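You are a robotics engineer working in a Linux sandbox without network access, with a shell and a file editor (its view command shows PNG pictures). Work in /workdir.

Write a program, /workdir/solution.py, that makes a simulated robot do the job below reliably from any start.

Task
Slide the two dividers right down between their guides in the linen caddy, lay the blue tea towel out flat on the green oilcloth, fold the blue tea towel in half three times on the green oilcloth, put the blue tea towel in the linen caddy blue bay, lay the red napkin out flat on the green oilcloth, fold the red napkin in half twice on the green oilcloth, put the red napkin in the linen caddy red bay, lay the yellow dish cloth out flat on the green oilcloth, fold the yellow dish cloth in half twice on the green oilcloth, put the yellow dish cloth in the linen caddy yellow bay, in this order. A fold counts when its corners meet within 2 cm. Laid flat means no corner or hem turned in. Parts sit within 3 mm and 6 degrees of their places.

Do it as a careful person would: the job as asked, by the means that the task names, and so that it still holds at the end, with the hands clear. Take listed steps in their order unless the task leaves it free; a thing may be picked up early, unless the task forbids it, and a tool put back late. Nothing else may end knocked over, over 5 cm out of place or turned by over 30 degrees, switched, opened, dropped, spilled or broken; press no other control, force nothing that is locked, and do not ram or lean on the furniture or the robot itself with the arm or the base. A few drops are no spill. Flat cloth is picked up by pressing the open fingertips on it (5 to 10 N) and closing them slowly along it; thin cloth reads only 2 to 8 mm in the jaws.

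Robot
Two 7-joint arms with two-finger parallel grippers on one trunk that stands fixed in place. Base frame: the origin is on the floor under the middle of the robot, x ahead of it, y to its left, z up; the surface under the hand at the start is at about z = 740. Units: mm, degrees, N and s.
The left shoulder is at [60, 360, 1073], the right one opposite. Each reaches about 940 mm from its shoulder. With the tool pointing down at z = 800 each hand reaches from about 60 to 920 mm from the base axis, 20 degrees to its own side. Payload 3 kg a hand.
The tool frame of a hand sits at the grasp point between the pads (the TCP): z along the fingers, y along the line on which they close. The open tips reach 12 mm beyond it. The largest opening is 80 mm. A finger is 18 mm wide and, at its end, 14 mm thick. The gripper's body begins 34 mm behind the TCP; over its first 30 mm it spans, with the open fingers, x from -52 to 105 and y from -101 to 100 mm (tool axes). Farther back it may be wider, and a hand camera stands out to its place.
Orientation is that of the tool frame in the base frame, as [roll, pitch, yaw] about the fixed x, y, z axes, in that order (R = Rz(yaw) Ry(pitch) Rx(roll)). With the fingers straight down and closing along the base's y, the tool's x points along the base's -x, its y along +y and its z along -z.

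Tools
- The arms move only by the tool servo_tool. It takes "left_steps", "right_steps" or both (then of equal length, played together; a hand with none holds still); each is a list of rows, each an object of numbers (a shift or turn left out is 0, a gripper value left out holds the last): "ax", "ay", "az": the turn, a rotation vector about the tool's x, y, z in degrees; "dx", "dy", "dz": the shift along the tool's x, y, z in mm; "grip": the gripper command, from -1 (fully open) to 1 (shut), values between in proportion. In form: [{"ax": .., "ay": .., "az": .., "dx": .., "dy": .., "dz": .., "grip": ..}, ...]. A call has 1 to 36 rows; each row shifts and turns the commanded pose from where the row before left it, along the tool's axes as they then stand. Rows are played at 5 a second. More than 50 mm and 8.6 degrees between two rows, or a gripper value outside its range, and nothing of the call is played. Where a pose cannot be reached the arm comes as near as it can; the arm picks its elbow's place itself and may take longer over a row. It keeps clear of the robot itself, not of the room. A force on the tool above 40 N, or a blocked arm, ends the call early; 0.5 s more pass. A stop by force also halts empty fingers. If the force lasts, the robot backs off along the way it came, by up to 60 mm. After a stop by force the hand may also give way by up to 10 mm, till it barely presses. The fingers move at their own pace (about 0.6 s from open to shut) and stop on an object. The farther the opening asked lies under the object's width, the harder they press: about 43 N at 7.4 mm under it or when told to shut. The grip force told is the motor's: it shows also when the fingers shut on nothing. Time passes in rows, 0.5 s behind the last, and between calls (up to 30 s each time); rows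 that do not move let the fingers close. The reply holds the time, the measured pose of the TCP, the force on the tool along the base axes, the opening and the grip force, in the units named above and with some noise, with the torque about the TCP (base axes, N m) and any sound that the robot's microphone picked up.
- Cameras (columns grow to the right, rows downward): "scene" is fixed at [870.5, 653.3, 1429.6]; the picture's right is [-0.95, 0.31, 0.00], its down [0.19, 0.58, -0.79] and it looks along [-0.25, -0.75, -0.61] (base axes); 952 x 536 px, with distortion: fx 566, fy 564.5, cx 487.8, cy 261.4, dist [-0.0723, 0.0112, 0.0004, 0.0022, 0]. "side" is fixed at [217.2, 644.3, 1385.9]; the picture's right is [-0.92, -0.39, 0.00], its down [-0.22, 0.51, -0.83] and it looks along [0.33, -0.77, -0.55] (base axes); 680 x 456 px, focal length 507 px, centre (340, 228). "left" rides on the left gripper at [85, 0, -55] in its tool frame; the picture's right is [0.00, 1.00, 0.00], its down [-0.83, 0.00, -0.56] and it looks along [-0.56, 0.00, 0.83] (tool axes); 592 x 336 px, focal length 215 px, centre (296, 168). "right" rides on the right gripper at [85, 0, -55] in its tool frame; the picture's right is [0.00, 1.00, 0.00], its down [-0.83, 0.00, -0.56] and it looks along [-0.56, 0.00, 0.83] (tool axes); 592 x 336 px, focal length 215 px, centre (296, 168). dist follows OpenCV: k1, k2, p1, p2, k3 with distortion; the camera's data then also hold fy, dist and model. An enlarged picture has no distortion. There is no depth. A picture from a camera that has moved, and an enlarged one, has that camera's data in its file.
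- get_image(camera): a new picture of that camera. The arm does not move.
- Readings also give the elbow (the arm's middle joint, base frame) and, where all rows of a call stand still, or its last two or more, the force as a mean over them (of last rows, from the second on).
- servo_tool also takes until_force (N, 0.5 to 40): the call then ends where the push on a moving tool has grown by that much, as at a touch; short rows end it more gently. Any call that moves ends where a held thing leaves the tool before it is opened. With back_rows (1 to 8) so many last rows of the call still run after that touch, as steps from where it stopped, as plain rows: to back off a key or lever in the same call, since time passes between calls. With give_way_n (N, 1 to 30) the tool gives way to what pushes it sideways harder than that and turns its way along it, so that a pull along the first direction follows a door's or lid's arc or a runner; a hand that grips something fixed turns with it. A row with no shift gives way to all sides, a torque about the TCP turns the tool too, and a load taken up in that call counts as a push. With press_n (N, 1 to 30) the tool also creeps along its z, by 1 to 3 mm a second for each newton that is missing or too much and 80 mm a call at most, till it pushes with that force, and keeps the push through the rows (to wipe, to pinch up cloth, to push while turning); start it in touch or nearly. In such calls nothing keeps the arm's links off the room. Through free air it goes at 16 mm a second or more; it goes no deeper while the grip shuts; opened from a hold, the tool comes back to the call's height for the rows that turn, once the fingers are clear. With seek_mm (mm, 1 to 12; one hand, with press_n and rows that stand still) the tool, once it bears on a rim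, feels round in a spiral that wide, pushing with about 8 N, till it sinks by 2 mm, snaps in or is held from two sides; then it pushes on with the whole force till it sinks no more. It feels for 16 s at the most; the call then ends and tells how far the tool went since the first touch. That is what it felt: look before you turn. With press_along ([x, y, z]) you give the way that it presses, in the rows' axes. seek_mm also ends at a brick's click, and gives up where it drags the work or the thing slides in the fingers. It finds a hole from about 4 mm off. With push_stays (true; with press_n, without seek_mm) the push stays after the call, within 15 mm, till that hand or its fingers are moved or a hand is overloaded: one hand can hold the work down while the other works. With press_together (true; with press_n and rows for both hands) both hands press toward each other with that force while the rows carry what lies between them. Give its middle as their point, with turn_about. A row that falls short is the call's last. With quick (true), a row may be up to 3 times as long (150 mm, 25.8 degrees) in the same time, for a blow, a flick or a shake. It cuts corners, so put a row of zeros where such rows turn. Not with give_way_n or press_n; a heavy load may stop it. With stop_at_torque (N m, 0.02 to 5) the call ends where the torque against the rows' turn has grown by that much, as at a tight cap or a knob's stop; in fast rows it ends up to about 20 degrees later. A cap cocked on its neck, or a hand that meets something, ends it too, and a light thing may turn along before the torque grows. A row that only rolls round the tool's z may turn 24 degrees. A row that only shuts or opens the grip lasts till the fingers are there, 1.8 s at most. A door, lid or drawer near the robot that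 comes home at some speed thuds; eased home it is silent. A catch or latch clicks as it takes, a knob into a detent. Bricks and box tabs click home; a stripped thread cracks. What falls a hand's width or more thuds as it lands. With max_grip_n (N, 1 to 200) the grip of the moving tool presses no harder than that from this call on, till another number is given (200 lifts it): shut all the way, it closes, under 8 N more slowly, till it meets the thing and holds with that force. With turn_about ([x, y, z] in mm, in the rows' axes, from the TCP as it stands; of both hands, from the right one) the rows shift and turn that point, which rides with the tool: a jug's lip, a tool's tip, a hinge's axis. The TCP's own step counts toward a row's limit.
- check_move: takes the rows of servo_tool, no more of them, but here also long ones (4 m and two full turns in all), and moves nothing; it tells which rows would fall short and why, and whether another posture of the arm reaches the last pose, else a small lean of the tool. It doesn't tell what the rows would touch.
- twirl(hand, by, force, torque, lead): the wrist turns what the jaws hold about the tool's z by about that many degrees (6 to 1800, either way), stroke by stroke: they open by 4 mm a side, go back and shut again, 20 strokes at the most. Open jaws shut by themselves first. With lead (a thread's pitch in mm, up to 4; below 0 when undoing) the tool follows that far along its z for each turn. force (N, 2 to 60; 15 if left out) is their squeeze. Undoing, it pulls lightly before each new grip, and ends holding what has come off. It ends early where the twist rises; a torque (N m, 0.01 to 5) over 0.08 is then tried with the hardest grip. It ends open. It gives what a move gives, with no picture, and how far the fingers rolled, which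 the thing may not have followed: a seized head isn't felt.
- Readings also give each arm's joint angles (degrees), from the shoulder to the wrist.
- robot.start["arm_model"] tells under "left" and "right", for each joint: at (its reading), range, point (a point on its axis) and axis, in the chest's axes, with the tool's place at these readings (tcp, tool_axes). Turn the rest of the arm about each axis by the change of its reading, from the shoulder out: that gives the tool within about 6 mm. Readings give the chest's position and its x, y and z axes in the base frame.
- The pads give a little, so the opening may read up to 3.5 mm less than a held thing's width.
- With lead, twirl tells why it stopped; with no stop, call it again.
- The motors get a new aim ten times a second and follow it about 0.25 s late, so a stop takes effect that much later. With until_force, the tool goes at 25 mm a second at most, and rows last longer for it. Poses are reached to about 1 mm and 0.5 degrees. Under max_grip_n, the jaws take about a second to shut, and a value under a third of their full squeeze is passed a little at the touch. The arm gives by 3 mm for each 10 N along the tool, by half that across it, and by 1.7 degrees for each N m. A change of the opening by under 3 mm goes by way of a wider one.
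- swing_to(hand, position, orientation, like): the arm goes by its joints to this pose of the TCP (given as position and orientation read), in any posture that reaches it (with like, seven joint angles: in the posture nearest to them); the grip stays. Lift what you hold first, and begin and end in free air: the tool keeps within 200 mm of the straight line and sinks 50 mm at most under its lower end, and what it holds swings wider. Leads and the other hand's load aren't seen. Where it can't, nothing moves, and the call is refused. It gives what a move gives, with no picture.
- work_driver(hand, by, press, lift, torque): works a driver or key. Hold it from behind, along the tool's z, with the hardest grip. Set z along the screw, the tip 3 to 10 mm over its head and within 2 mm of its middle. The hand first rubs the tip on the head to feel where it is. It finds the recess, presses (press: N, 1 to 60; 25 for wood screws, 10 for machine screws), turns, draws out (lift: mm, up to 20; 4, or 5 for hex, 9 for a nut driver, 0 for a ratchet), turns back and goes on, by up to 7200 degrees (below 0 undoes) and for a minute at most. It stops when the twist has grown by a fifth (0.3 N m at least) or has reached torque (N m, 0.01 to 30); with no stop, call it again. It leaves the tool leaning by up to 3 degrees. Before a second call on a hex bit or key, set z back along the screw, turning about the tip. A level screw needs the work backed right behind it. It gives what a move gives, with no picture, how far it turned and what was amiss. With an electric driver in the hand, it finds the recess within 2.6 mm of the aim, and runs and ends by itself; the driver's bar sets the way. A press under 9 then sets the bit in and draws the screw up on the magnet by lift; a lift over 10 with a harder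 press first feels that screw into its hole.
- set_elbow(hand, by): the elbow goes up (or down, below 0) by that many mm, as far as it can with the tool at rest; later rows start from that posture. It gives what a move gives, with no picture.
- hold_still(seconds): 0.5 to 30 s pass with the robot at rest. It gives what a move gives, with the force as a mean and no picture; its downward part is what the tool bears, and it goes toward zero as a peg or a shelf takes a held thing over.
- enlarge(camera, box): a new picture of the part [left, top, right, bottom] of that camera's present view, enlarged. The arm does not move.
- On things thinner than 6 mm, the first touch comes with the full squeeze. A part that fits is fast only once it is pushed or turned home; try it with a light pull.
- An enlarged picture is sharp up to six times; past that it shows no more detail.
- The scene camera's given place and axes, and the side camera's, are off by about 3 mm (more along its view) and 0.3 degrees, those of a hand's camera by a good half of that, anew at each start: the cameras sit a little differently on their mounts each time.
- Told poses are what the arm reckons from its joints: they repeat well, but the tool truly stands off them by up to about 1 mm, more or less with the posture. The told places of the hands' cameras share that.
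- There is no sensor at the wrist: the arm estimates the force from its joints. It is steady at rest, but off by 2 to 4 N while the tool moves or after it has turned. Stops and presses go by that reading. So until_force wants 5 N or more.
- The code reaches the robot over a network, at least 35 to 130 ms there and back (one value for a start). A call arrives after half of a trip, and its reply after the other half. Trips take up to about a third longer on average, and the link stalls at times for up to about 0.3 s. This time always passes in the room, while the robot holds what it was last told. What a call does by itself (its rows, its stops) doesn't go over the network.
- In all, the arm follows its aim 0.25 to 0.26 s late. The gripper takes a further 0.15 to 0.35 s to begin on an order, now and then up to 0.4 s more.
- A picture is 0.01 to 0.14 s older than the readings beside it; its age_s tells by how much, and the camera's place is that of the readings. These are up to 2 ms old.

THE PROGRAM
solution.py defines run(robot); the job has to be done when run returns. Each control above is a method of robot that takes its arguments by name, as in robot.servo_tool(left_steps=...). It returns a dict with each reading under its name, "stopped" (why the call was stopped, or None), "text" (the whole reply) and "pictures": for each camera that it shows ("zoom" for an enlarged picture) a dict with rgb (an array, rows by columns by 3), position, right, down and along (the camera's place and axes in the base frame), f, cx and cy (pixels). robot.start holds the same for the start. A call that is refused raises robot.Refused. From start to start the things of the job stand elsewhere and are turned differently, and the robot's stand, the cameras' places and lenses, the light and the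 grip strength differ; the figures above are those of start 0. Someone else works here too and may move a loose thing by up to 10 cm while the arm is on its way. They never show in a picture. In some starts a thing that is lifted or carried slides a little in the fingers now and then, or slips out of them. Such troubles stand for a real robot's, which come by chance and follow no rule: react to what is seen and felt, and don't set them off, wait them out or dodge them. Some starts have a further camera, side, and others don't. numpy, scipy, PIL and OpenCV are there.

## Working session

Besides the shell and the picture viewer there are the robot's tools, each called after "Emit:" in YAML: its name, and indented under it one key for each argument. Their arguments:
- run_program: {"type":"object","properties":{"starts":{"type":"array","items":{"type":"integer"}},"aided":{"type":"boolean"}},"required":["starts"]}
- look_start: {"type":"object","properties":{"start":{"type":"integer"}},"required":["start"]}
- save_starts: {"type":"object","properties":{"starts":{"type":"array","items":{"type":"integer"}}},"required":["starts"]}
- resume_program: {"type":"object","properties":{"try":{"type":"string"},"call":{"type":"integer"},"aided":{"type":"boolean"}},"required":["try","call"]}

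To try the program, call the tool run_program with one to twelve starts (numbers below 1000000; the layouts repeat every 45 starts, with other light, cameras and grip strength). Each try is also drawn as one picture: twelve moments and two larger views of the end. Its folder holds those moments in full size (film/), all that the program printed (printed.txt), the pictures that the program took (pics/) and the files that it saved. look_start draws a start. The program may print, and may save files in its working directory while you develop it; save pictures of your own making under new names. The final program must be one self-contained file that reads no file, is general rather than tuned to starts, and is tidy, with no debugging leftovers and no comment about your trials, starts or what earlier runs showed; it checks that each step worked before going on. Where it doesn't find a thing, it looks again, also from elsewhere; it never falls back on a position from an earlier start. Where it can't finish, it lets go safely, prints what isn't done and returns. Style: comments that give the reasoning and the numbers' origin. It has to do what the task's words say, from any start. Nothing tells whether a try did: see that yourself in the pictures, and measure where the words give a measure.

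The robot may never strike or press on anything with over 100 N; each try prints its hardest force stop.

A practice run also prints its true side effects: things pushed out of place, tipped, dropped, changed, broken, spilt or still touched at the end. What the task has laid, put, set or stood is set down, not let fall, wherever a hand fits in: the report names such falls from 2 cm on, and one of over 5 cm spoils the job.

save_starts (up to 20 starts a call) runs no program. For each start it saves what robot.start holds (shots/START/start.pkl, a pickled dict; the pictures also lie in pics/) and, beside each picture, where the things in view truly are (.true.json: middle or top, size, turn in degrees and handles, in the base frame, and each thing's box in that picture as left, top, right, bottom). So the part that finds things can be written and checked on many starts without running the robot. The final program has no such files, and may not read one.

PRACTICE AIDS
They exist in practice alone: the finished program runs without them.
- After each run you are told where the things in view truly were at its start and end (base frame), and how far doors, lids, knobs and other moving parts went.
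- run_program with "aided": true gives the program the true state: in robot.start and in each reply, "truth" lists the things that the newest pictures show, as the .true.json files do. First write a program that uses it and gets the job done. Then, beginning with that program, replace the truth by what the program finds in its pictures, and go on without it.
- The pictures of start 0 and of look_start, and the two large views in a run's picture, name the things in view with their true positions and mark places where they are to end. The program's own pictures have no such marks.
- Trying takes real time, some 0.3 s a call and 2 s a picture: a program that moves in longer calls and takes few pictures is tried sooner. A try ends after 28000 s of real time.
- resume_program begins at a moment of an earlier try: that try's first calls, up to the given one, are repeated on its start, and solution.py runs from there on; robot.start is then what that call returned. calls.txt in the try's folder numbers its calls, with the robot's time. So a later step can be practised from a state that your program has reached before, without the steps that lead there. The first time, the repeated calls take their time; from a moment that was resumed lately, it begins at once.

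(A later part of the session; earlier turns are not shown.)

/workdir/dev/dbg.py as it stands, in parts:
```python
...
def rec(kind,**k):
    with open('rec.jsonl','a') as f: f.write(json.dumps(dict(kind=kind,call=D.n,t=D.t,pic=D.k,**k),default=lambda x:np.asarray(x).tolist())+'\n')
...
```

```bash
cd /workdir; cat > dev/an76.py <<'E'
import json,sys,glob,numpy as np
for d in sorted(glob.glob(f'runs/{sys.argv[1]}_start*')):
    for l in open(d+'/rec.jsonl'):
        r=json.loads(l); o=r.get('opt',{})
        if r['kind'] not in('miss','stow') or r['name'][0] not in sys.argv[2]: continue
        e=o['edge']; h=o['hold'][0]; S={k:np.array(o[k]) for k in('faced','slid','shut')}; B=np.array(r['before']); idx=np.argsort(S['faced'][:,2])
        f=lambda A,x,y:' '.join(f'({A[i,0]-x:.0f},{A[i,1]-y:.0f},{A[i,2]-740:.0f})' for i in idx)
        print(d[14:],r['name'][0],r['kind'],o['gaps'],'| bef',f(B,B[idx[0],0],B[idx[0],1]),'| faced',f(S['faced'],*S['faced'][idx[0],:2]),'| slid',f(S['slid'],e,h[1]),r.get('errs',[''])[-1])
E
python3 dev/an76.py 076 bry
```

```text
103 b miss [4.6] | bef (0,0,1) (-8,-1,6) (-13,0,39) (-3,0,43) | faced (0,0,1) (1,-8,6) (-8,-17,32) (-8,-4,38) | slid (-5,42,1) (-5,34,6) (-18,22,29) (-17,34,36) 
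103 b miss [3.3] | bef (0,0,1) (1,-6,7) (-10,-10,35) (-13,2,38) | faced (0,0,1) (0,-6,7) (-20,-12,29) (-20,1,34) | slid (6,43,1) (6,36,7) (-17,26,23) (-17,38,30) 
108 b miss [4.3] | bef (0,0,2) (-4,-1,4) (7,-4,9) (3,2,25) | faced (0,0,1) (0,-4,3) (-6,1,5) (-17,-6,21) | slid (0,30,1) (2,26,3) (-6,31,7) (-16,23,20) 
108 b miss [4.1] | bef (0,0,2) (0,-4,4) (-9,2,5) (-12,2,20) | faced (0,0,2) (0,-4,4) (-9,2,5) (-12,2,20) | slid (-0,34,1) (-0,30,3) (-10,36,3) (-18,35,18) 
108 b miss [4.6] | bef (0,0,2) (0,-4,4) (-10,3,5) (-12,4,19) | faced (0,0,2) (0,-4,4) (-10,3,5) (-12,4,19) | slid (-4,33,1) (-4,30,3) (-14,37,1) (-20,38,14) Traceback (most recent call last):
  File "/workdir/dev/an76.py", line 6, in <module>
    e=o['edge']; h=o['hold'][0]; S={k:np.array(o[k]) for k in('faced','slid','shut')}; B=np.array(r['before']); idx=np.argsort(S['faced'][:,2])
      ~^^^^^^^^
KeyError: 'edge'
```

```bash
cd /workdir; wc -l src/*.py; cat src/65_fold.py
```

```text
   121 src/10_head.py
   201 src/20_arms.py
   139 src/30_vision.py
   171 src/40_shape.py
   280 src/50_bench.py
   445 src/52_caddy.py
   246 src/55_pinch.py
   442 src/60_spread.py
   308 src/65_fold.py
    50 src/80_job.py
  2403 total

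# ---------------------------------------------------------------------------------------------
# Folding, and putting away
# ---------------------------------------------------------------------------------------------

class Folder(Pincher):
    """The first fold is made by pinching its crease and lifting till the halves hang side by side:
    so they come out even by themselves. Such a pinch loses the lower layers of a folded cloth, so
    for the last fold one end is slid over the table's edge, clamped flat and turned like a page."""

    # Hems stand out over the table's edge by about a pad's length; from 24 mm on, they droop.
    OVERHANG = 19.0
    # The jaws read less than this if they have missed some of 2, 4 or 8 layers.
    LEAST = {2: 1.9, 4: 2.8, 8: 4.6}
    # A turned page is let go so far before its place: what the jaws held, and its bend round them.
    SHORT = {"blue": 37.0, "red": 42.0, "yellow": 38.0}
    # How far from its corners a bundle is held: a third of its side keeps them together, and it hangs straight.
    INSET = {"blue": 52.0, "red": 48.0, "yellow": 46.0}

    def __init__(self, bench):
        super().__init__(bench)
        self.over_caddy = False             # whether a mishap may have left the cloth in there

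    # ----- the first fold

    def crease(self, frame, sides, jaws):
        """The best way to pinch the line from the middle of one of these sides to the opposite one.
        Upright fingers slip least, so they lean only as far as the wrists need room."""
        found = []
        for side, splay in itertools.product(sides, (-12, -7, 0, 4, 7, 10, 14)):
            ends = [frame.along(k, [0.5])[0] - frame.normals[k] * 17 for k in (side, (side + 2) % 4)]
            for left, right in (ends, ends[::-1]):
                span = Span((left + right) / 2, wrap(heading(left - right), 90), dist(left, right), splay)
                stances = each(facing(span, TOUCH), lambda stance: skimming(stance, jaws, LAYER))
                room = room_between(stances)
                if room > 5 and all(self.bench.fits(hand, stance) for hand, stance in stances.items()):
                    found.append((min(room, 12) - 0.7 * abs(splay) - 0.05 * abs(span.line - 90), span, stances))
        if not found:
            raise Trouble("the crease is out of reach")
        return max(found, key=lambda way: way[0])[1:]

    def take_up(self, stances, jaws):
        grasps = each(stances, lambda stance: Grasp(stance, jaws, 0, 0))
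        dbg_draw(grasps, 'M')                                                               #DBG
        self.swoop(stances, jaws)
        self.close(grasps, jaws, 10)
        D.opt['gaps'] = [self.arms.gap(h) for h in stances]; D.opt['shut'] = own(D.last[1].name)   #DBG
        if not all(map(self.holding, stances)):
            self.undo(grasps, jaws)
            return False
        return True

    def draw_on(self, span, hanging, end):
        """Lifts what the hands hold, lowers its hems behind the table's edge and trails it on
        till its middle lies at `end`."""
        top = TOUCH + hanging + 22
        self.arms.glide(facing(span, top), 0.8 + hanging / 200)
        D.opt.update(up=own(D.last[1].name), upgap=[self.arms.gap(h) for h in HANDS])       #DBG
        square = span._replace(line=90.0)
        legs = self.over_edge(lambda x, z, back: facing(square._replace(centre=vec(x, end[1])), z, back), top, TOUCH + 34, hanging, 18)
        brink, back = vec(self.bench.table_edge - 28, end[1]), -legs.pop(0)[0]["right"].lean[0]
        self.arms.trace(lambda share: facing(span._replace(centre=span.centre + (brink - span.centre) * share,
                                                           line=span.line + (90 - span.line) * share), top, back * share),
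                        1.5 + abs(90 - span.line) / 60)
        legs.append((facing(square._replace(centre=end + (hanging / 2, 0)), TOUCH + 18, 18), 130))
        self.arms.follow(self.arms.route(legs))
        D.opt['laid'] = own(D.last[1].name)                                                 #DBG
        if not all(map(self.holding, HANDS)):
            raise Trouble("the cloth slipped out")

    def halve(self, cloth, frame):
        """Halves the cloth's length, and leaves it with its hems on the near side. For a cloth that
        takes three folds, the crease that is still held is then carried back onto the hems."""
        jaws = 46
        sides = [k for k in (FAR, LEFT) if frame.lengths[k] > 0.85 * cloth.length]
        span, stances = self.crease(frame, sides, jaws)
        if not self.take_up(stances, jaws):
            return False
        hanging, middle = cloth.length / 2 - (jaws / 2 - 5), self.bench.middle - (10, 0)
        self.draw_on(span, hanging, middle)
        if cloth.folds == 3:
            self.carry_over(HANDS, vec(middle[0] - hanging / 2 + 24, 0), 2)
        else:
            self.arms.grip(HANDS, [60])
            self.arms.move(each(self.arms.stances(), lambda stance: stance.moved(UP * 60)), speed=150)
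        return True

    # ----- the last fold

    @staticmethod
    def tipped(hand, tips, pitch, splay=0.0):
        """A hand with the middle between its finger tips here, its jaws along x and its camera outward."""
        return Stance(tips, -90 * SIDE[hand], (pitch, splay)).drawn_back(12)

    def at_brink(self, y, x, z, gap=80.0):
        """The right hand with its lower finger tip x and z from the table's edge. At a steeper pitch
        than 21 degrees, its body would meet the plate on which the arms stand."""
        rise = toward(21) * gap / 2
        return self.tipped("right", vec(self.bench.table_edge + x + rise[0], y, TABLE + z + rise[1]), 21)

    def lane(self, y, aside):
        """The least y, from this one on, for the middle of a stack that is to be clamped so far `aside`
        from it: close to its own shoulder, the right arm cannot fold up far enough."""
        while span_of("right", self.at_brink(y + aside, -25, -13).drawn_back(25)) < FOLDED - 10:
            y += 5
        return y

    def slide(self, frame, goal, turn, layers):
        """Presses both finger tips on the stack, turns it and takes its middle to the goal; all layers
        follow. The ends of a strip lag least if the tips stand wide apart along it."""
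        strip = frame.lengths.max() > 1.7 * frame.lengths.min()
        jaws = 80.0 if strip else min(80.0, frame.lengths.min() - 42)
        easy = heading(outward("right", frame.centre)) + 35 - turn / 2
        yaw = wrap(heading(frame.normals[frame.lengths.argmin()]) + 90, easy, 180 if strip else 90)

        def touching(share):
            stance = Stance(at(frame.centre + (goal - frame.centre) * share, TOUCH), yaw + turn * share)
            return skimming(eased_reach("right", stance), jaws, 0.75 * layers * LAYER)

        start = touching(0)
        dbg_draw({'right': start}, f'slide{turn:.0f}')                                      #DBG
        self.arms.follow(self.arms.route([({"right": start.moved(UP * 90), "left": self.bench.aside("left")}, 550),
                                          ({"right": start.moved(UP * 30)}, 300), ({"right": start}, 80)]), jaws)
        self.bear_down({"right": start}, jaws, 7)
        depth = UP * (self.arms.stance("right").spot[2] - start.spot[2] - GIVE * 7)
        shares = eased(np.linspace(0, 1, 4 + int(max(abs(turn) / 12, dist(goal, frame.centre) / 28)))[1:])
        self.arms.follow({"right": [touching(share).moved(depth) for share in np.r_[shares, 1]]}, jaws)

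    def present(self, cloth, sight, side, inset, layers, overhang):
        """Brings one side of the stack out over the table's edge. Returns that side's length, the y of a
        hold that is `inset` from its left corner, and the way from there to the opposite side."""
        # A limp stack lags behind the turning fingers by up to 10 degrees, so it is looked at and turned again.
        for turns_left in (2, 1, 0):
            frame = Frame(sight.ring)
            D.frame = frame                                                                 #DBG
            across = frame.along((side + 2) % 4, [0.5])[0] - frame.along(side, [0.5])[0]
            # The longer sides tell its direction best.
            turn = wrap(-heading(across * np.linalg.norm(across) - frame.normals[side] * frame.lengths[side] ** 2), 30)
            say('face', round(turn, 1), frame.lengths, frame.missing(frame.corners))         #DBG
            if abs(turn) < 4 or not turns_left:
                break
            # It turns where its corners sweep clear of the table's edge, the stand and the other cloths.
            pivot = vec(self.bench.middle[0] - 30, self.lane(self.bench.middle[1] - 5, frame.lengths[side] / 2 - inset))
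            self.slide(frame, pivot, turn, layers)
            sight, side = self.bring_in(cloth), NEAR
        faced = own(cloth.name)                                                             #DBG
        share = inset / frame.lengths[NEAR]
        hold = frame.along(NEAR, [share])[0]
        hold -= frame.normals[NEAR] * min(frame.missing([hold])[0], 8)
        shift = vec(self.bench.table_edge - overhang - hold[0], self.lane(hold[1], 0) - hold[1])
        self.slide(frame, frame.centre + shift, 0, layers)
        reach = frame.along(FAR, [1 - share])[0] - hold
        D.opt.update(faced=faced, slid=own(cloth.name), edge=self.bench.table_edge, hold=[hold + shift], reach=reach, over=overhang)   #DBG
        return frame.lengths[NEAR], hold[1] + shift[1], reach

    def clamp(self, y, layers, overhang):
        """The lower finger goes down beside the table's edge and lifts the overhanging hems on its
        pad; then the upper one comes down on them. Nothing buckles, so no layer shifts."""
        high, entry = 6 + layers, self.at_brink(y, -overhang - 6, -13)
        legs = [(self.arms.stance("right").moved(UP * 45), 200), (eased_reach("right", entry.drawn_back(60), 10), 400),
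                (entry.drawn_back(25), 120), (entry, 100)]
        legs += [(self.at_brink(y, x, z), 40) for x, z in ((9 - overhang, -13), (-5, 1), (0, high))]
        self.arms.follow(self.arms.route([({"right": stance}, speed) for stance, speed in legs]), 80)
        gaps = [66, 54, 42, 30, 20, 10, 0, 0, 0]
        self.arms.follow({"right": [self.at_brink(y, 0, high, gap + 8) for gap in gaps]}, gaps)
        D.opt['gaps'] = [self.arms.gap('right')]; D.opt['shut'] = own(D.last[1].name); prof(self.bench)   #DBG
        if self.arms.gap("right") > self.LEAST[layers]:
            return True
        self.arms.grip(["right"], [60])
        self.arms.move({"right": self.arms.stance("right").moved(vec(-15, 0, 45))}, speed=150)
        return False

    def carry_over(self, hands, landing, layers):
        """Carries the held end over to the other one, on a way flatter than a circle so that the lower
        half stays down. `landing` is the x at which the finger tips let go, and their shift in y."""
        held = self.arms.stances(hands)
        tips = each(held, lambda stance: stance.carry([0, 0, 12]))
        shift = at(landing, TABLE + 14 + 2 * layers * LAYER) - tips["right"] * (1, 0, 1)
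        way = np.sign(shift[0])

        def turning(share):
            arc = shift * (1 - math.cos(math.pi * share)) / 2 + UP * 0.35 * np.linalg.norm(shift) * math.sin(math.pi * share)
            pitch = np.interp(share, (0, 0.6, 1), (held["right"].lean[0], 15 * way, -12 * way))
            return {hand: eased_reach(hand, self.tipped(hand, tips[hand] + arc, pitch, held[hand].lean[1])) for hand in hands}

        self.arms.trace(turning, 2.6)
        D.opt['laid2' if way < 0 else 'laid'] = own(D.last[1].name); prof(self.bench)       #DBG
        if not all(map(self.holding, hands)):
            raise Trouble("the cloth slipped out")
        # The leading finger gives way, and the other sweeps the end down.
        sweep = ((6, 1), (14, 3), (22, 4), (26, 4), (40, 2), (54, 2), (58, 30), (58, 60))
        self.arms.follow({hand: [eased_reach(hand, self.arms.stance(hand).moved(vec(way * x, 0, z))) for x, z in sweep] for hand in hands},
                         [14, 30, 44, 50, 50, 50, 50, 50])
        D.opt['turned'] = own(D.last[1].name)                                               #DBG

    def turn_page(self, cloth, sight, side, layers, overhang):
        """Corners farther than 110 mm from the hold flop over, and loose ones much sooner; so the
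        hand holds 42 mm from those."""
        _, y, reach = self.present(cloth, sight, side, 42, layers, overhang)
        if not self.clamp(y, layers, overhang):
            return False
        D.opt.update(short=self.SHORT[cloth.colour], aside=2)                               #DBG
        self.carry_over(["right"], reach + (self.bench.table_edge - overhang - self.SHORT[cloth.colour], 2), layers)
        return True

    def bring_in(self, cloth):
        """Slides a stack that stands out over the table's edge back to where all of it is seen."""
        sight = self.bench.look(cloth)
        if sight and sight.ring[:, 0].min() < self.bench.table_edge + 7:
            start = skimming(eased_reach("left", Stance(at(sight.grid.xy[sight.mask].mean(0), TOUCH), -90)), 50, LAYER)
            self.arms.move({"left": start.moved(UP * 90), "right": self.bench.aside("right")}, {"left": start.moved(UP * 35)}, gap=50)
            self.arms.feel("left", start, 6)
            self.arms.glide({"left": self.arms.stance("left").moved(vec(70, 0, -1.5))}, 1.0)
            sight = self.bench.look(cloth)
        if sight is None:
            raise Trouble(f"the {cloth.name} was lost from sight")
        return sight

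    def fold(self, cloth, sight):
        """Makes all folds, and returns the sight of the bundle, which has its corners at the far left.
        A layer that has landed askew makes the outline larger than it should be, or wider at one end."""
        layers = 2 ** (cloth.folds - 1)
        for last, side in ((False, None), (True, RIGHT)):
            area = sight.area                                                               #DBG
            for miss in range(3):
                D.frame = frame = Frame(sight.ring); before = own(cloth.name)               #DBG
                done = (self.turn_page(cloth, sight, side, layers, self.OVERHANG + 2 * miss) if last
                        else self.halve(cloth, Frame(sight.ring)))
                o = dict(D.opt)                                                             #DBG
                sight, side = self.bring_in(cloth), NEAR
                dbg_fold(self.bench, cloth, sight, frame, layers if last else 1, o, before, area)   #DBG
                if done:
                    break
            size = vec(cloth.length / layers, cloth.width / 2) if last else vec(cloth.width, cloth.length / layers)
            excess = Frame(sight.ring).lengths - np.tile(size, 2)
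            say('excess', excess)                                                           #DBG
            if last:
                askew = (excess > 20).any() or excess[FAR] - excess[NEAR] > 11
            else:
                askew = (excess > ((14, 9, 14, 9) if layers == 2 else (16, 14, 16, 14))).any()
            flaw = f"a fold of the {cloth.name} came out uneven"
            if not 0.8 < sight.area / size.prod() < 1.28 or askew and not self.bench.overlook(flaw):
                dbg_draw({}, 'bad')                                                         #DBG
                raise Trouble(flaw)
        return sight

    # ----- putting away

    def lay_in(self, cloth, length, aside):
        """Sets the hanging bundle's crease down at the far end of its bay, and lays the rest back from
        there. The hand holds it so far `aside` from its middle."""
        bay, way, room = self.bench.bays[cloth.colour]
        first = min(room / 2 - 4, length / 2 + 20)
        last, low = first - length + 38, FLOOR + 24 + 2 ** cloth.folds
        high, top = self.bench.HIGH_EDGE + length + 10, FLOOR + length - 12

        def placed(along, z):
            return eased_reach("right", Stance(at(bay + way * along + left_of(way) * aside, z + 12), 90))

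        self.arms.glide({"right": eased_reach("right", Stance(at(self.arms.stance("right").xy + (95, 0), high + 12), 90))}, 1.6)
        sideshot(self.bench, 'right', length); D.opt['up'] = own(cloth.name); D.opt['upgap'] = self.arms.gap('right')   #DBG
        # The bundle ends 68 mm over the table, so that the left camera sees it some 80 mm farther
        # right than it is. Layers that the clamp has missed hang lower and show farther left.
        hem = self.arms.stance("right").spot[1] + self.INSET[cloth.colour]
        sight = self.bench.see(cloth, ["left"])
        D.opt['reachdown'] = sight and sight.ring[:, 1].max() - hem                         #DBG
        if sight and sight.ring[:, 1].max() > hem - 50:
            raise Trouble("the bundle fell open")
        self.over_caddy = True
        self.bench.off_wall(bay[0])
        self.arms.glide({"right": placed(first - 15, high + 10)}, 2.0)
        self.bench.off_wall(bay[0])
        # The hanging bundle is 35 to 45 mm thick; it goes to the bay's end only below the rim.
        for along, z in ((first - 15, top + 32), (first, top + 8)):
            self.arms.glide({"right": placed(along, z)}, 0.6)

        def laying(share):
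            cos, sin = toward(90 * share)
            return {"right": placed(first + (last - first) * sin, low + (top - low) * cos * (1 - 0.6 * sin * cos))}

        self.arms.trace(laying, 1.8)
        D.opt['laid'] = own(cloth.name); prof(self.bench)                                   #DBG
        if not self.holding("right"):
            raise Trouble("the cloth slipped out")
        # The finger on the upper layers must not push them back as it opens.
        sweep = ((4, 0), (9, 0), (13, 0), (16, 0), (19, 4), (19, 20), (25, 45), (25, 80))
        self.arms.follow({"right": [placed(last - x, low + z) for x, z in sweep]}, [14, 24, 30, 30, 30, 30, 30, 30])

    def stow(self, cloth, sight):
        """Takes the bundle by its hems, close to the corners so as to keep those together, and lays it in its bay."""
        layers, side, inset = 2 ** cloth.folds, LEFT, self.INSET[cloth.colour]
        for miss in range(3):
            # The top of a thick bundle is seen 2 mm farther out than it is.
            overhang = self.OVERHANG + 2 + 2 * miss
            before = own(cloth.name)                                                        #DBG
            width, y, reach = self.present(cloth, sight, side, inset, layers, overhang)
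            D.opt['inset'] = inset                                                          #DBG
            if self.clamp(y, layers, overhang):
                self.lay_in(cloth, reach[0], width / 2 - inset)
                astray = self.bench.astray_in_caddy(cloth)[1].sum()
                dbg_stow(self.bench, cloth, self.bench.bays[cloth.colour].centre, before, astray)   #DBG
                # A neat bundle may stand out over the paint by a strip of 10 by 150 mm.
                if astray > 2500:
                    raise Trouble(f"the {cloth.name} hangs out of its bay")
                return
            rec('miss', name=cloth.colour, opt=D.opt, before=before)                        #DBG
            sight, side = self.bring_in(cloth), NEAR
        raise Trouble(f"the {cloth.name} could not be taken by all its layers")
```

```bash
cd /workdir; cat src/10_head.py src/20_arms.py
```

```text
import contextlib
import itertools
import math
from collections import namedtuple

import cv2
import numpy as np
from scipy import ndimage, optimize
from scipy.spatial.transform import Rotation

HANDS = ("left", "right")
OTHER = {"left": "right", "right": "left"}
SIDE = {"left": 1.0, "right": -1.0}         # the sign of y on each hand's own side
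UP = np.array([0.0, 0.0, 1.0])

TABLE = 740.0                               # height of the table top, as given
TOUCH = TABLE + 12.0                        # height of the TCP with the finger tips on the table
FLOOR = TABLE + 6.0                         # of the caddy, and of the slots in the dividers' stand
GIVE = 0.3                                  # mm that an arm gives for each newton along the tool
LAYER = 2.0                                 # what one layer of cloth reads in the jaws


class Trouble(Exception):
    """A step did not go as planned; the caller tries again or gives up."""


# An outline that is too odd to be fitted ends in one of the latter two; that is a reason to look again.
MISHAPS = (Trouble, ValueError, IndexError)


def vec(*values):
    return np.array(values, float)


def unit(v):
    return v / max(np.linalg.norm(v), 1e-9)


def dist(a, b):
    return float(np.linalg.norm(np.asarray(a, float) - b))


def heading(v):
    return math.degrees(math.atan2(v[1], v[0]))


def toward(angle):
    return vec(math.cos(math.radians(angle)), math.sin(math.radians(angle)))


def left_of(v):
    return vec(-v[1], v[0])


def turned(v, angle):
    cos, sin = toward(angle)
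    return cos * v + sin * left_of(v)


def wrap(angle, about=0.0, period=360.0):
    return (angle - about + period / 2) % period - period / 2 + about


def at(xy, z):
    return vec(xy[0], xy[1], z)


def eased(share):
    return share * share * (3.0 - 2.0 * share)


def tilt(lean):
    """The rotation that swings downward fingers toward the level direction `lean` (degrees)."""
    return cv2.Rodrigues(np.radians([lean[1], -lean[0], 0.0]))[0]


class Stance:
    """A pose with the fingers down, in numbers that can be blended without losing whole turns.
    The jaws close across the heading `yaw`, and the hand's camera sits opposite to it."""

    def __init__(self, spot, yaw=0.0, lean=(0.0, 0.0)):
        self.spot, self.yaw, self.lean = np.asarray(spot, float), yaw, np.asarray(lean, float)
        cos, sin = toward(yaw)
        self.axes = tilt(self.lean) @ [[-cos, -sin, 0], [-sin, cos, 0], [0, 0, -1]]

    @staticmethod
    def of(spot, axes, about):
        """The stance with these tool axes whose yaw is nearest to `about`."""
        lean = unit(axes[:2, 2]) * math.degrees(math.acos(min(1.0, -axes[2, 2])))
        return Stance(spot, wrap(heading(-tilt(lean).T @ axes[:, 0]), about), lean)

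    @property
    def xy(self):
        return self.spot[:2]

    def carry(self, points):
        """Points of the tool frame in the base frame."""
        return self.spot + np.asarray(points) @ self.axes.T

    def moved(self, shift):
        return Stance(self.spot + np.r_[shift, 0.0][:3], self.yaw, self.lean)

    def drawn_back(self, distance):
        return self.moved(-distance * self.axes[:, 2])

    def level(self, z):
        return Stance(at(self.spot, z), self.yaw, self.lean)

    def blend(self, other, share):
        return Stance(self.spot + (other.spot - self.spot) * share,
                      self.yaw + (other.yaw - self.yaw) * share,
                      self.lean + (other.lean - self.lean) * share)

    def angle_to(self, other):
        return math.hypot(other.yaw - self.yaw, dist(other.lean, self.lean))


def each(stances, change):
    return {hand: change(stance) for hand, stance in stances.items()}


# ---------------------------------------------------------------------------------------------
# The arms: what they can reach, what they would touch, and how they are moved
# ---------------------------------------------------------------------------------------------

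SHOULDER = {"left": vec(60, 360, 1073), "right": vec(60, -360, 1073)}
# From robot.start["arm_model"]: the wrist's centre lies 207 mm behind the TCP and 88 mm off the
# tool's axis, and the elbow's range holds it between 201 and 719 mm from the shoulder.
WRIST_BACK, WRIST_OFF, FOLDED, STRETCHED = 207.0, 88.0, 220.0, 712.0
CAMERA_SEAT = vec(85, 0, -55)

# The hand as balls (x, y, z, radius in the tool frame) round the given outline of its body.
HAND_BALLS = np.array([[0, -68, -68, 38], [0, -24, -68, 38], [0, 24, -68, 38], [0, 68, -68, 38],
                       [82, 0, -60, 28], [45, 0, -85, 28], [-25, 0, -65, 31], [0, 0, -130, 56],
                       [-45, 40, -135, 42], [0, 0, -200, 58],
                       [0, 0, -255, 55], [0, 28, -12, 24], [0, -28, -12, 24]], float)
# The rim of the hand's underside, which begins 34 mm behind the TCP.
HAND_RIM = np.array([[x, y, -34] for x in (-32, 0, 32) for y in (-101, -50, 50, 101)]
                    + [[105, 22, -34], [105, -22, -34], [68, 0, -34], [-52, 0, -34]], float)


def outward(hand, spot):
    return unit((spot[:2] - SHOULDER[hand][:2]))


def wrist_of(hand, stance):
    """Where the wrist's centre comes when it is swung toward the shoulder, as the arm holds it."""
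    axis = stance.axes[:, 2]
    back = stance.spot - WRIST_BACK * axis
    home = SHOULDER[hand] - back
    return back + WRIST_OFF * unit(home - (home @ axis) * axis)


def span_of(hand, stance):
    return dist(wrist_of(hand, stance), SHOULDER[hand])


def roll_of(hand, stance):
    """The last joint's angle, roughly: 0 with the camera on the shoulder's side of the hand."""
    return SIDE[hand] * (stance.yaw - heading(outward(hand, stance.spot - WRIST_BACK * stance.axes[:, 2])))


def reaches(hand, stance, spare=0.0):
    """The last joint turns from -209 to 119 degrees; a swung elbow uses up some of that."""
    return FOLDED < span_of(hand, stance) < STRETCHED - spare and -170.0 < roll_of(hand, stance) < 100.0


def eased_reach(hand, stance, most=30.0):
    """The same place with the fingers leaning outward or inward as far as the arm needs it;
    a degree of lean moves the wrist by 3.6 mm."""
    lean = 0.0
    for _ in range(4):
        span = span_of(hand, Stance(stance.spot, stance.yaw, stance.lean + lean * outward(hand, stance.spot)))
        lean = np.clip(lean + (span - np.clip(span, FOLDED + 25, STRETCHED - 12)) / 3.2, -most, most)
    return Stance(stance.spot, stance.yaw, stance.lean + lean * outward(hand, stance.spot))


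def balls_of(hand, stance):
    """Hand, wrist and forearm as balls in the base frame."""
    wrist = wrist_of(hand, stance)
    inward = unit(SHOULDER[hand] - wrist)
    across = at(unit(-left_of(inward)), 0)
    forearm = unit(inward + 0.45 * UP)
    centres = [wrist, wrist + 75 * across, wrist - 30 * across, wrist + 100 * forearm + 55 * across,
               wrist + 100 * forearm, wrist + 200 * forearm]
    return np.vstack([stance.carry(HAND_BALLS[:, :3]), centres]), np.r_[HAND_BALLS[:, 3], 60, 52, 55, 45, 50, 62]


def room_between(stances):
    """The gap between the two arms."""
    (a, ra), (b, rb) = (balls_of(hand, stances[hand]) for hand in HANDS)
    return float((np.linalg.norm(a[:, None] - b[None], axis=2) - ra[:, None] - rb[None]).min())


class Arms:
    """Turns stances in the base frame into the rows of servo_tool and keeps the newest readings."""

    ROW = 0.2                               # seconds that a row lasts

    def __init__(self, robot):
        self.robot = robot
        self.state = robot.start

    def call(self, tool, **arguments):
        try:
            reply = getattr(self.robot, tool)(**arguments)
        except self.robot.Refused as refusal:
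            raise Trouble(f"{tool} was refused: {refusal}") from refusal
        if "left_position" in reply:
            self.state = reply
        dbg_call(self, tool, reply)                                                         #DBG
        return reply

    def stance(self, hand):
        spot = vec(*self.state[hand + "_position"])
        axes = Rotation.from_euler("xyz", self.state[hand + "_orientation"], degrees=True).as_matrix()
        return Stance.of(spot, axes, heading(outward(hand, spot)) + SIDE[hand] * self.state[hand + "_joint angles"][6])

    def stances(self, hands=HANDS):
        return {hand: self.stance(hand) for hand in hands}

    def gap(self, hand):
        return self.state[hand + "_finger_gap"]

    def loaded(self, hand):
        """The jaws squeeze, and something keeps them apart."""
        return self.state[hand + "_grasp_force"] > 5 and self.gap(hand) > 0.9

    def force(self, hand):                                                                  #DBG
        return vec(*self.state[hand + "_ft_force"])                                         #DBG

    def play(self, tracks, gaps=None, **options):
        """Plays one stance a row for each hand; `gaps` holds one opening, or one for each row,
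        for all hands or by hand. Returns why the call was stopped, or None."""
        count = len(next(iter(tracks.values())))
        gaps = gaps if isinstance(gaps, dict) else dict.fromkeys(tracks, gaps)
        last = self.stances(tracks)
        for first in range(0, count, 36):
            steps, quick = {}, False
            for hand, track in tracks.items():
                rows = steps[hand + "_steps"] = []
                for index in range(first, min(count, first + 36)):
                    back = last[hand].axes.T
                    shift = back @ (track[index].spot - last[hand].spot)
                    turn = Rotation.from_matrix(back @ track[index].axes).as_rotvec(degrees=True)
                    quick |= bool(np.linalg.norm(shift) > 49.5 or np.linalg.norm(turn) > 8.5)
                    rows.append(dict(zip(("dx", "dy", "dz", "ax", "ay", "az"), map(float, np.r_[shift, turn]))))
                    if gaps[hand] is not None:
                        rows[-1]["grip"] = float(1.0 - np.broadcast_to(gaps[hand], count)[index] / 40.0)
                    last[hand] = track[index]
            reply = self.call("servo_tool", **steps, **options, **({"quick": True} if quick else {}))
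            if reply["stopped"]:
                return reply["stopped"]
        return None

    def follow(self, tracks, gaps=None, **options):
        """As play, but refuses a way that brings the arms together, and minds a stop."""
        now = self.stances()
        room = min(room_between(now) - 2.0, 2.0)
        for stances in zip(*tracks.values()):
            if room_between({**now, **dict(zip(tracks, stances))}) < room:
                raise Trouble("the arms would meet")
        stopped = self.play(tracks, gaps, **options)
        if stopped:
            raise Trouble(stopped)
        if any(dist(self.stance(hand).spot, track[-1].spot) > 15 for hand, track in tracks.items()):
            say('SHORT', {h: (t[-1].spot, t[-1].yaw, t[-1].lean, self.stance(h).spot, self.state[h + '_joint angles']) for h, t in tracks.items()})   #DBG
            raise Trouble("an arm fell short")

    def route(self, legs):
        """Straight lines from the present stances; a leg is ({hand: stance}, speed)."""
        last = self.stances({hand for goal, _ in legs for hand in goal})
        tracks = {hand: [] for hand in last}
        for goal, speed in legs:
            goal = {**last, **goal}
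            seconds = max(max(dist(goal[hand].spot, last[hand].spot) / speed,
                              last[hand].angle_to(goal[hand]) / 75.0) for hand in last)
            count = max(1, math.ceil(seconds / self.ROW))
            for hand in last:
                tracks[hand] += [last[hand].blend(goal[hand], (row + 1) / count) for row in range(count)]
            last = goal
        return tracks

    def move(self, *goals, speed=500.0, gap=None):
        self.follow(self.route([(goal, speed) for goal in goals]), gap)

    def trace(self, curve, seconds, gaps=None):
        """Follows curve(0..1), which gives {hand: stance}, starting and ending gently."""
        now = self.stances()
        for count in range(max(2, round(seconds / self.ROW)), 60):
            stations = [curve(eased((row + 1) / count)) for row in range(count)]
            if all(dist(a[hand].spot, b[hand].spot) < 120 and a[hand].angle_to(b[hand]) < 17
                   for a, b in zip([now] + stations, stations) for hand in b):
                break
        self.follow({hand: [station[hand] for station in stations] for hand in stations[0]}, gaps)

    def glide(self, goal, seconds):
        """A straight, gentle move, for hands that carry something."""
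        start = self.stances(goal)
        self.trace(lambda share: {hand: start[hand].blend(goal[hand], share) for hand in goal}, seconds)

    def feel(self, hand, goal, force, speed=25.0):
        """Goes slowly toward a stance till something bears on the hand; returns how far it fell short."""
        self.play(self.route([({hand: goal}, speed)]), until_force=force)
        return dist(self.stance(hand).spot, goal.spot)

    def grip(self, hands, gaps, **options):
        """Works the jaws, one row for each opening, with the hands standing still."""
        return self.play({hand: [self.stance(hand)] * len(gaps) for hand in hands}, gaps, **options)

    def raise_elbow(self, hand, inward=0.0):
        """Turns of the hand swing the elbow aside bit by bit, toward the wall or the other arm. With
        the third and fifth joints at zero it stands on top again. `inward` degrees of the third
        keep it off the wall when the upper arm leans back. One swing may fall short of that."""
        for _ in range(2):
            stance, joints = self.stance(hand), list(self.state[hand + "_joint angles"])
            if abs(joints[2] - inward) < 12:
                break
            joints[0], joints[2], joints[4] = -SIDE[hand] * heading(outward(hand, stance.spot)) - inward, inward, 0.0
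            self.call("swing_to", hand=hand, position=list(map(float, stance.spot)), like=joints,
                      orientation=self.state[hand + "_orientation"])
            say('elbow', hand, inward, self.state[hand + '_joint angles'])                  #DBG
```

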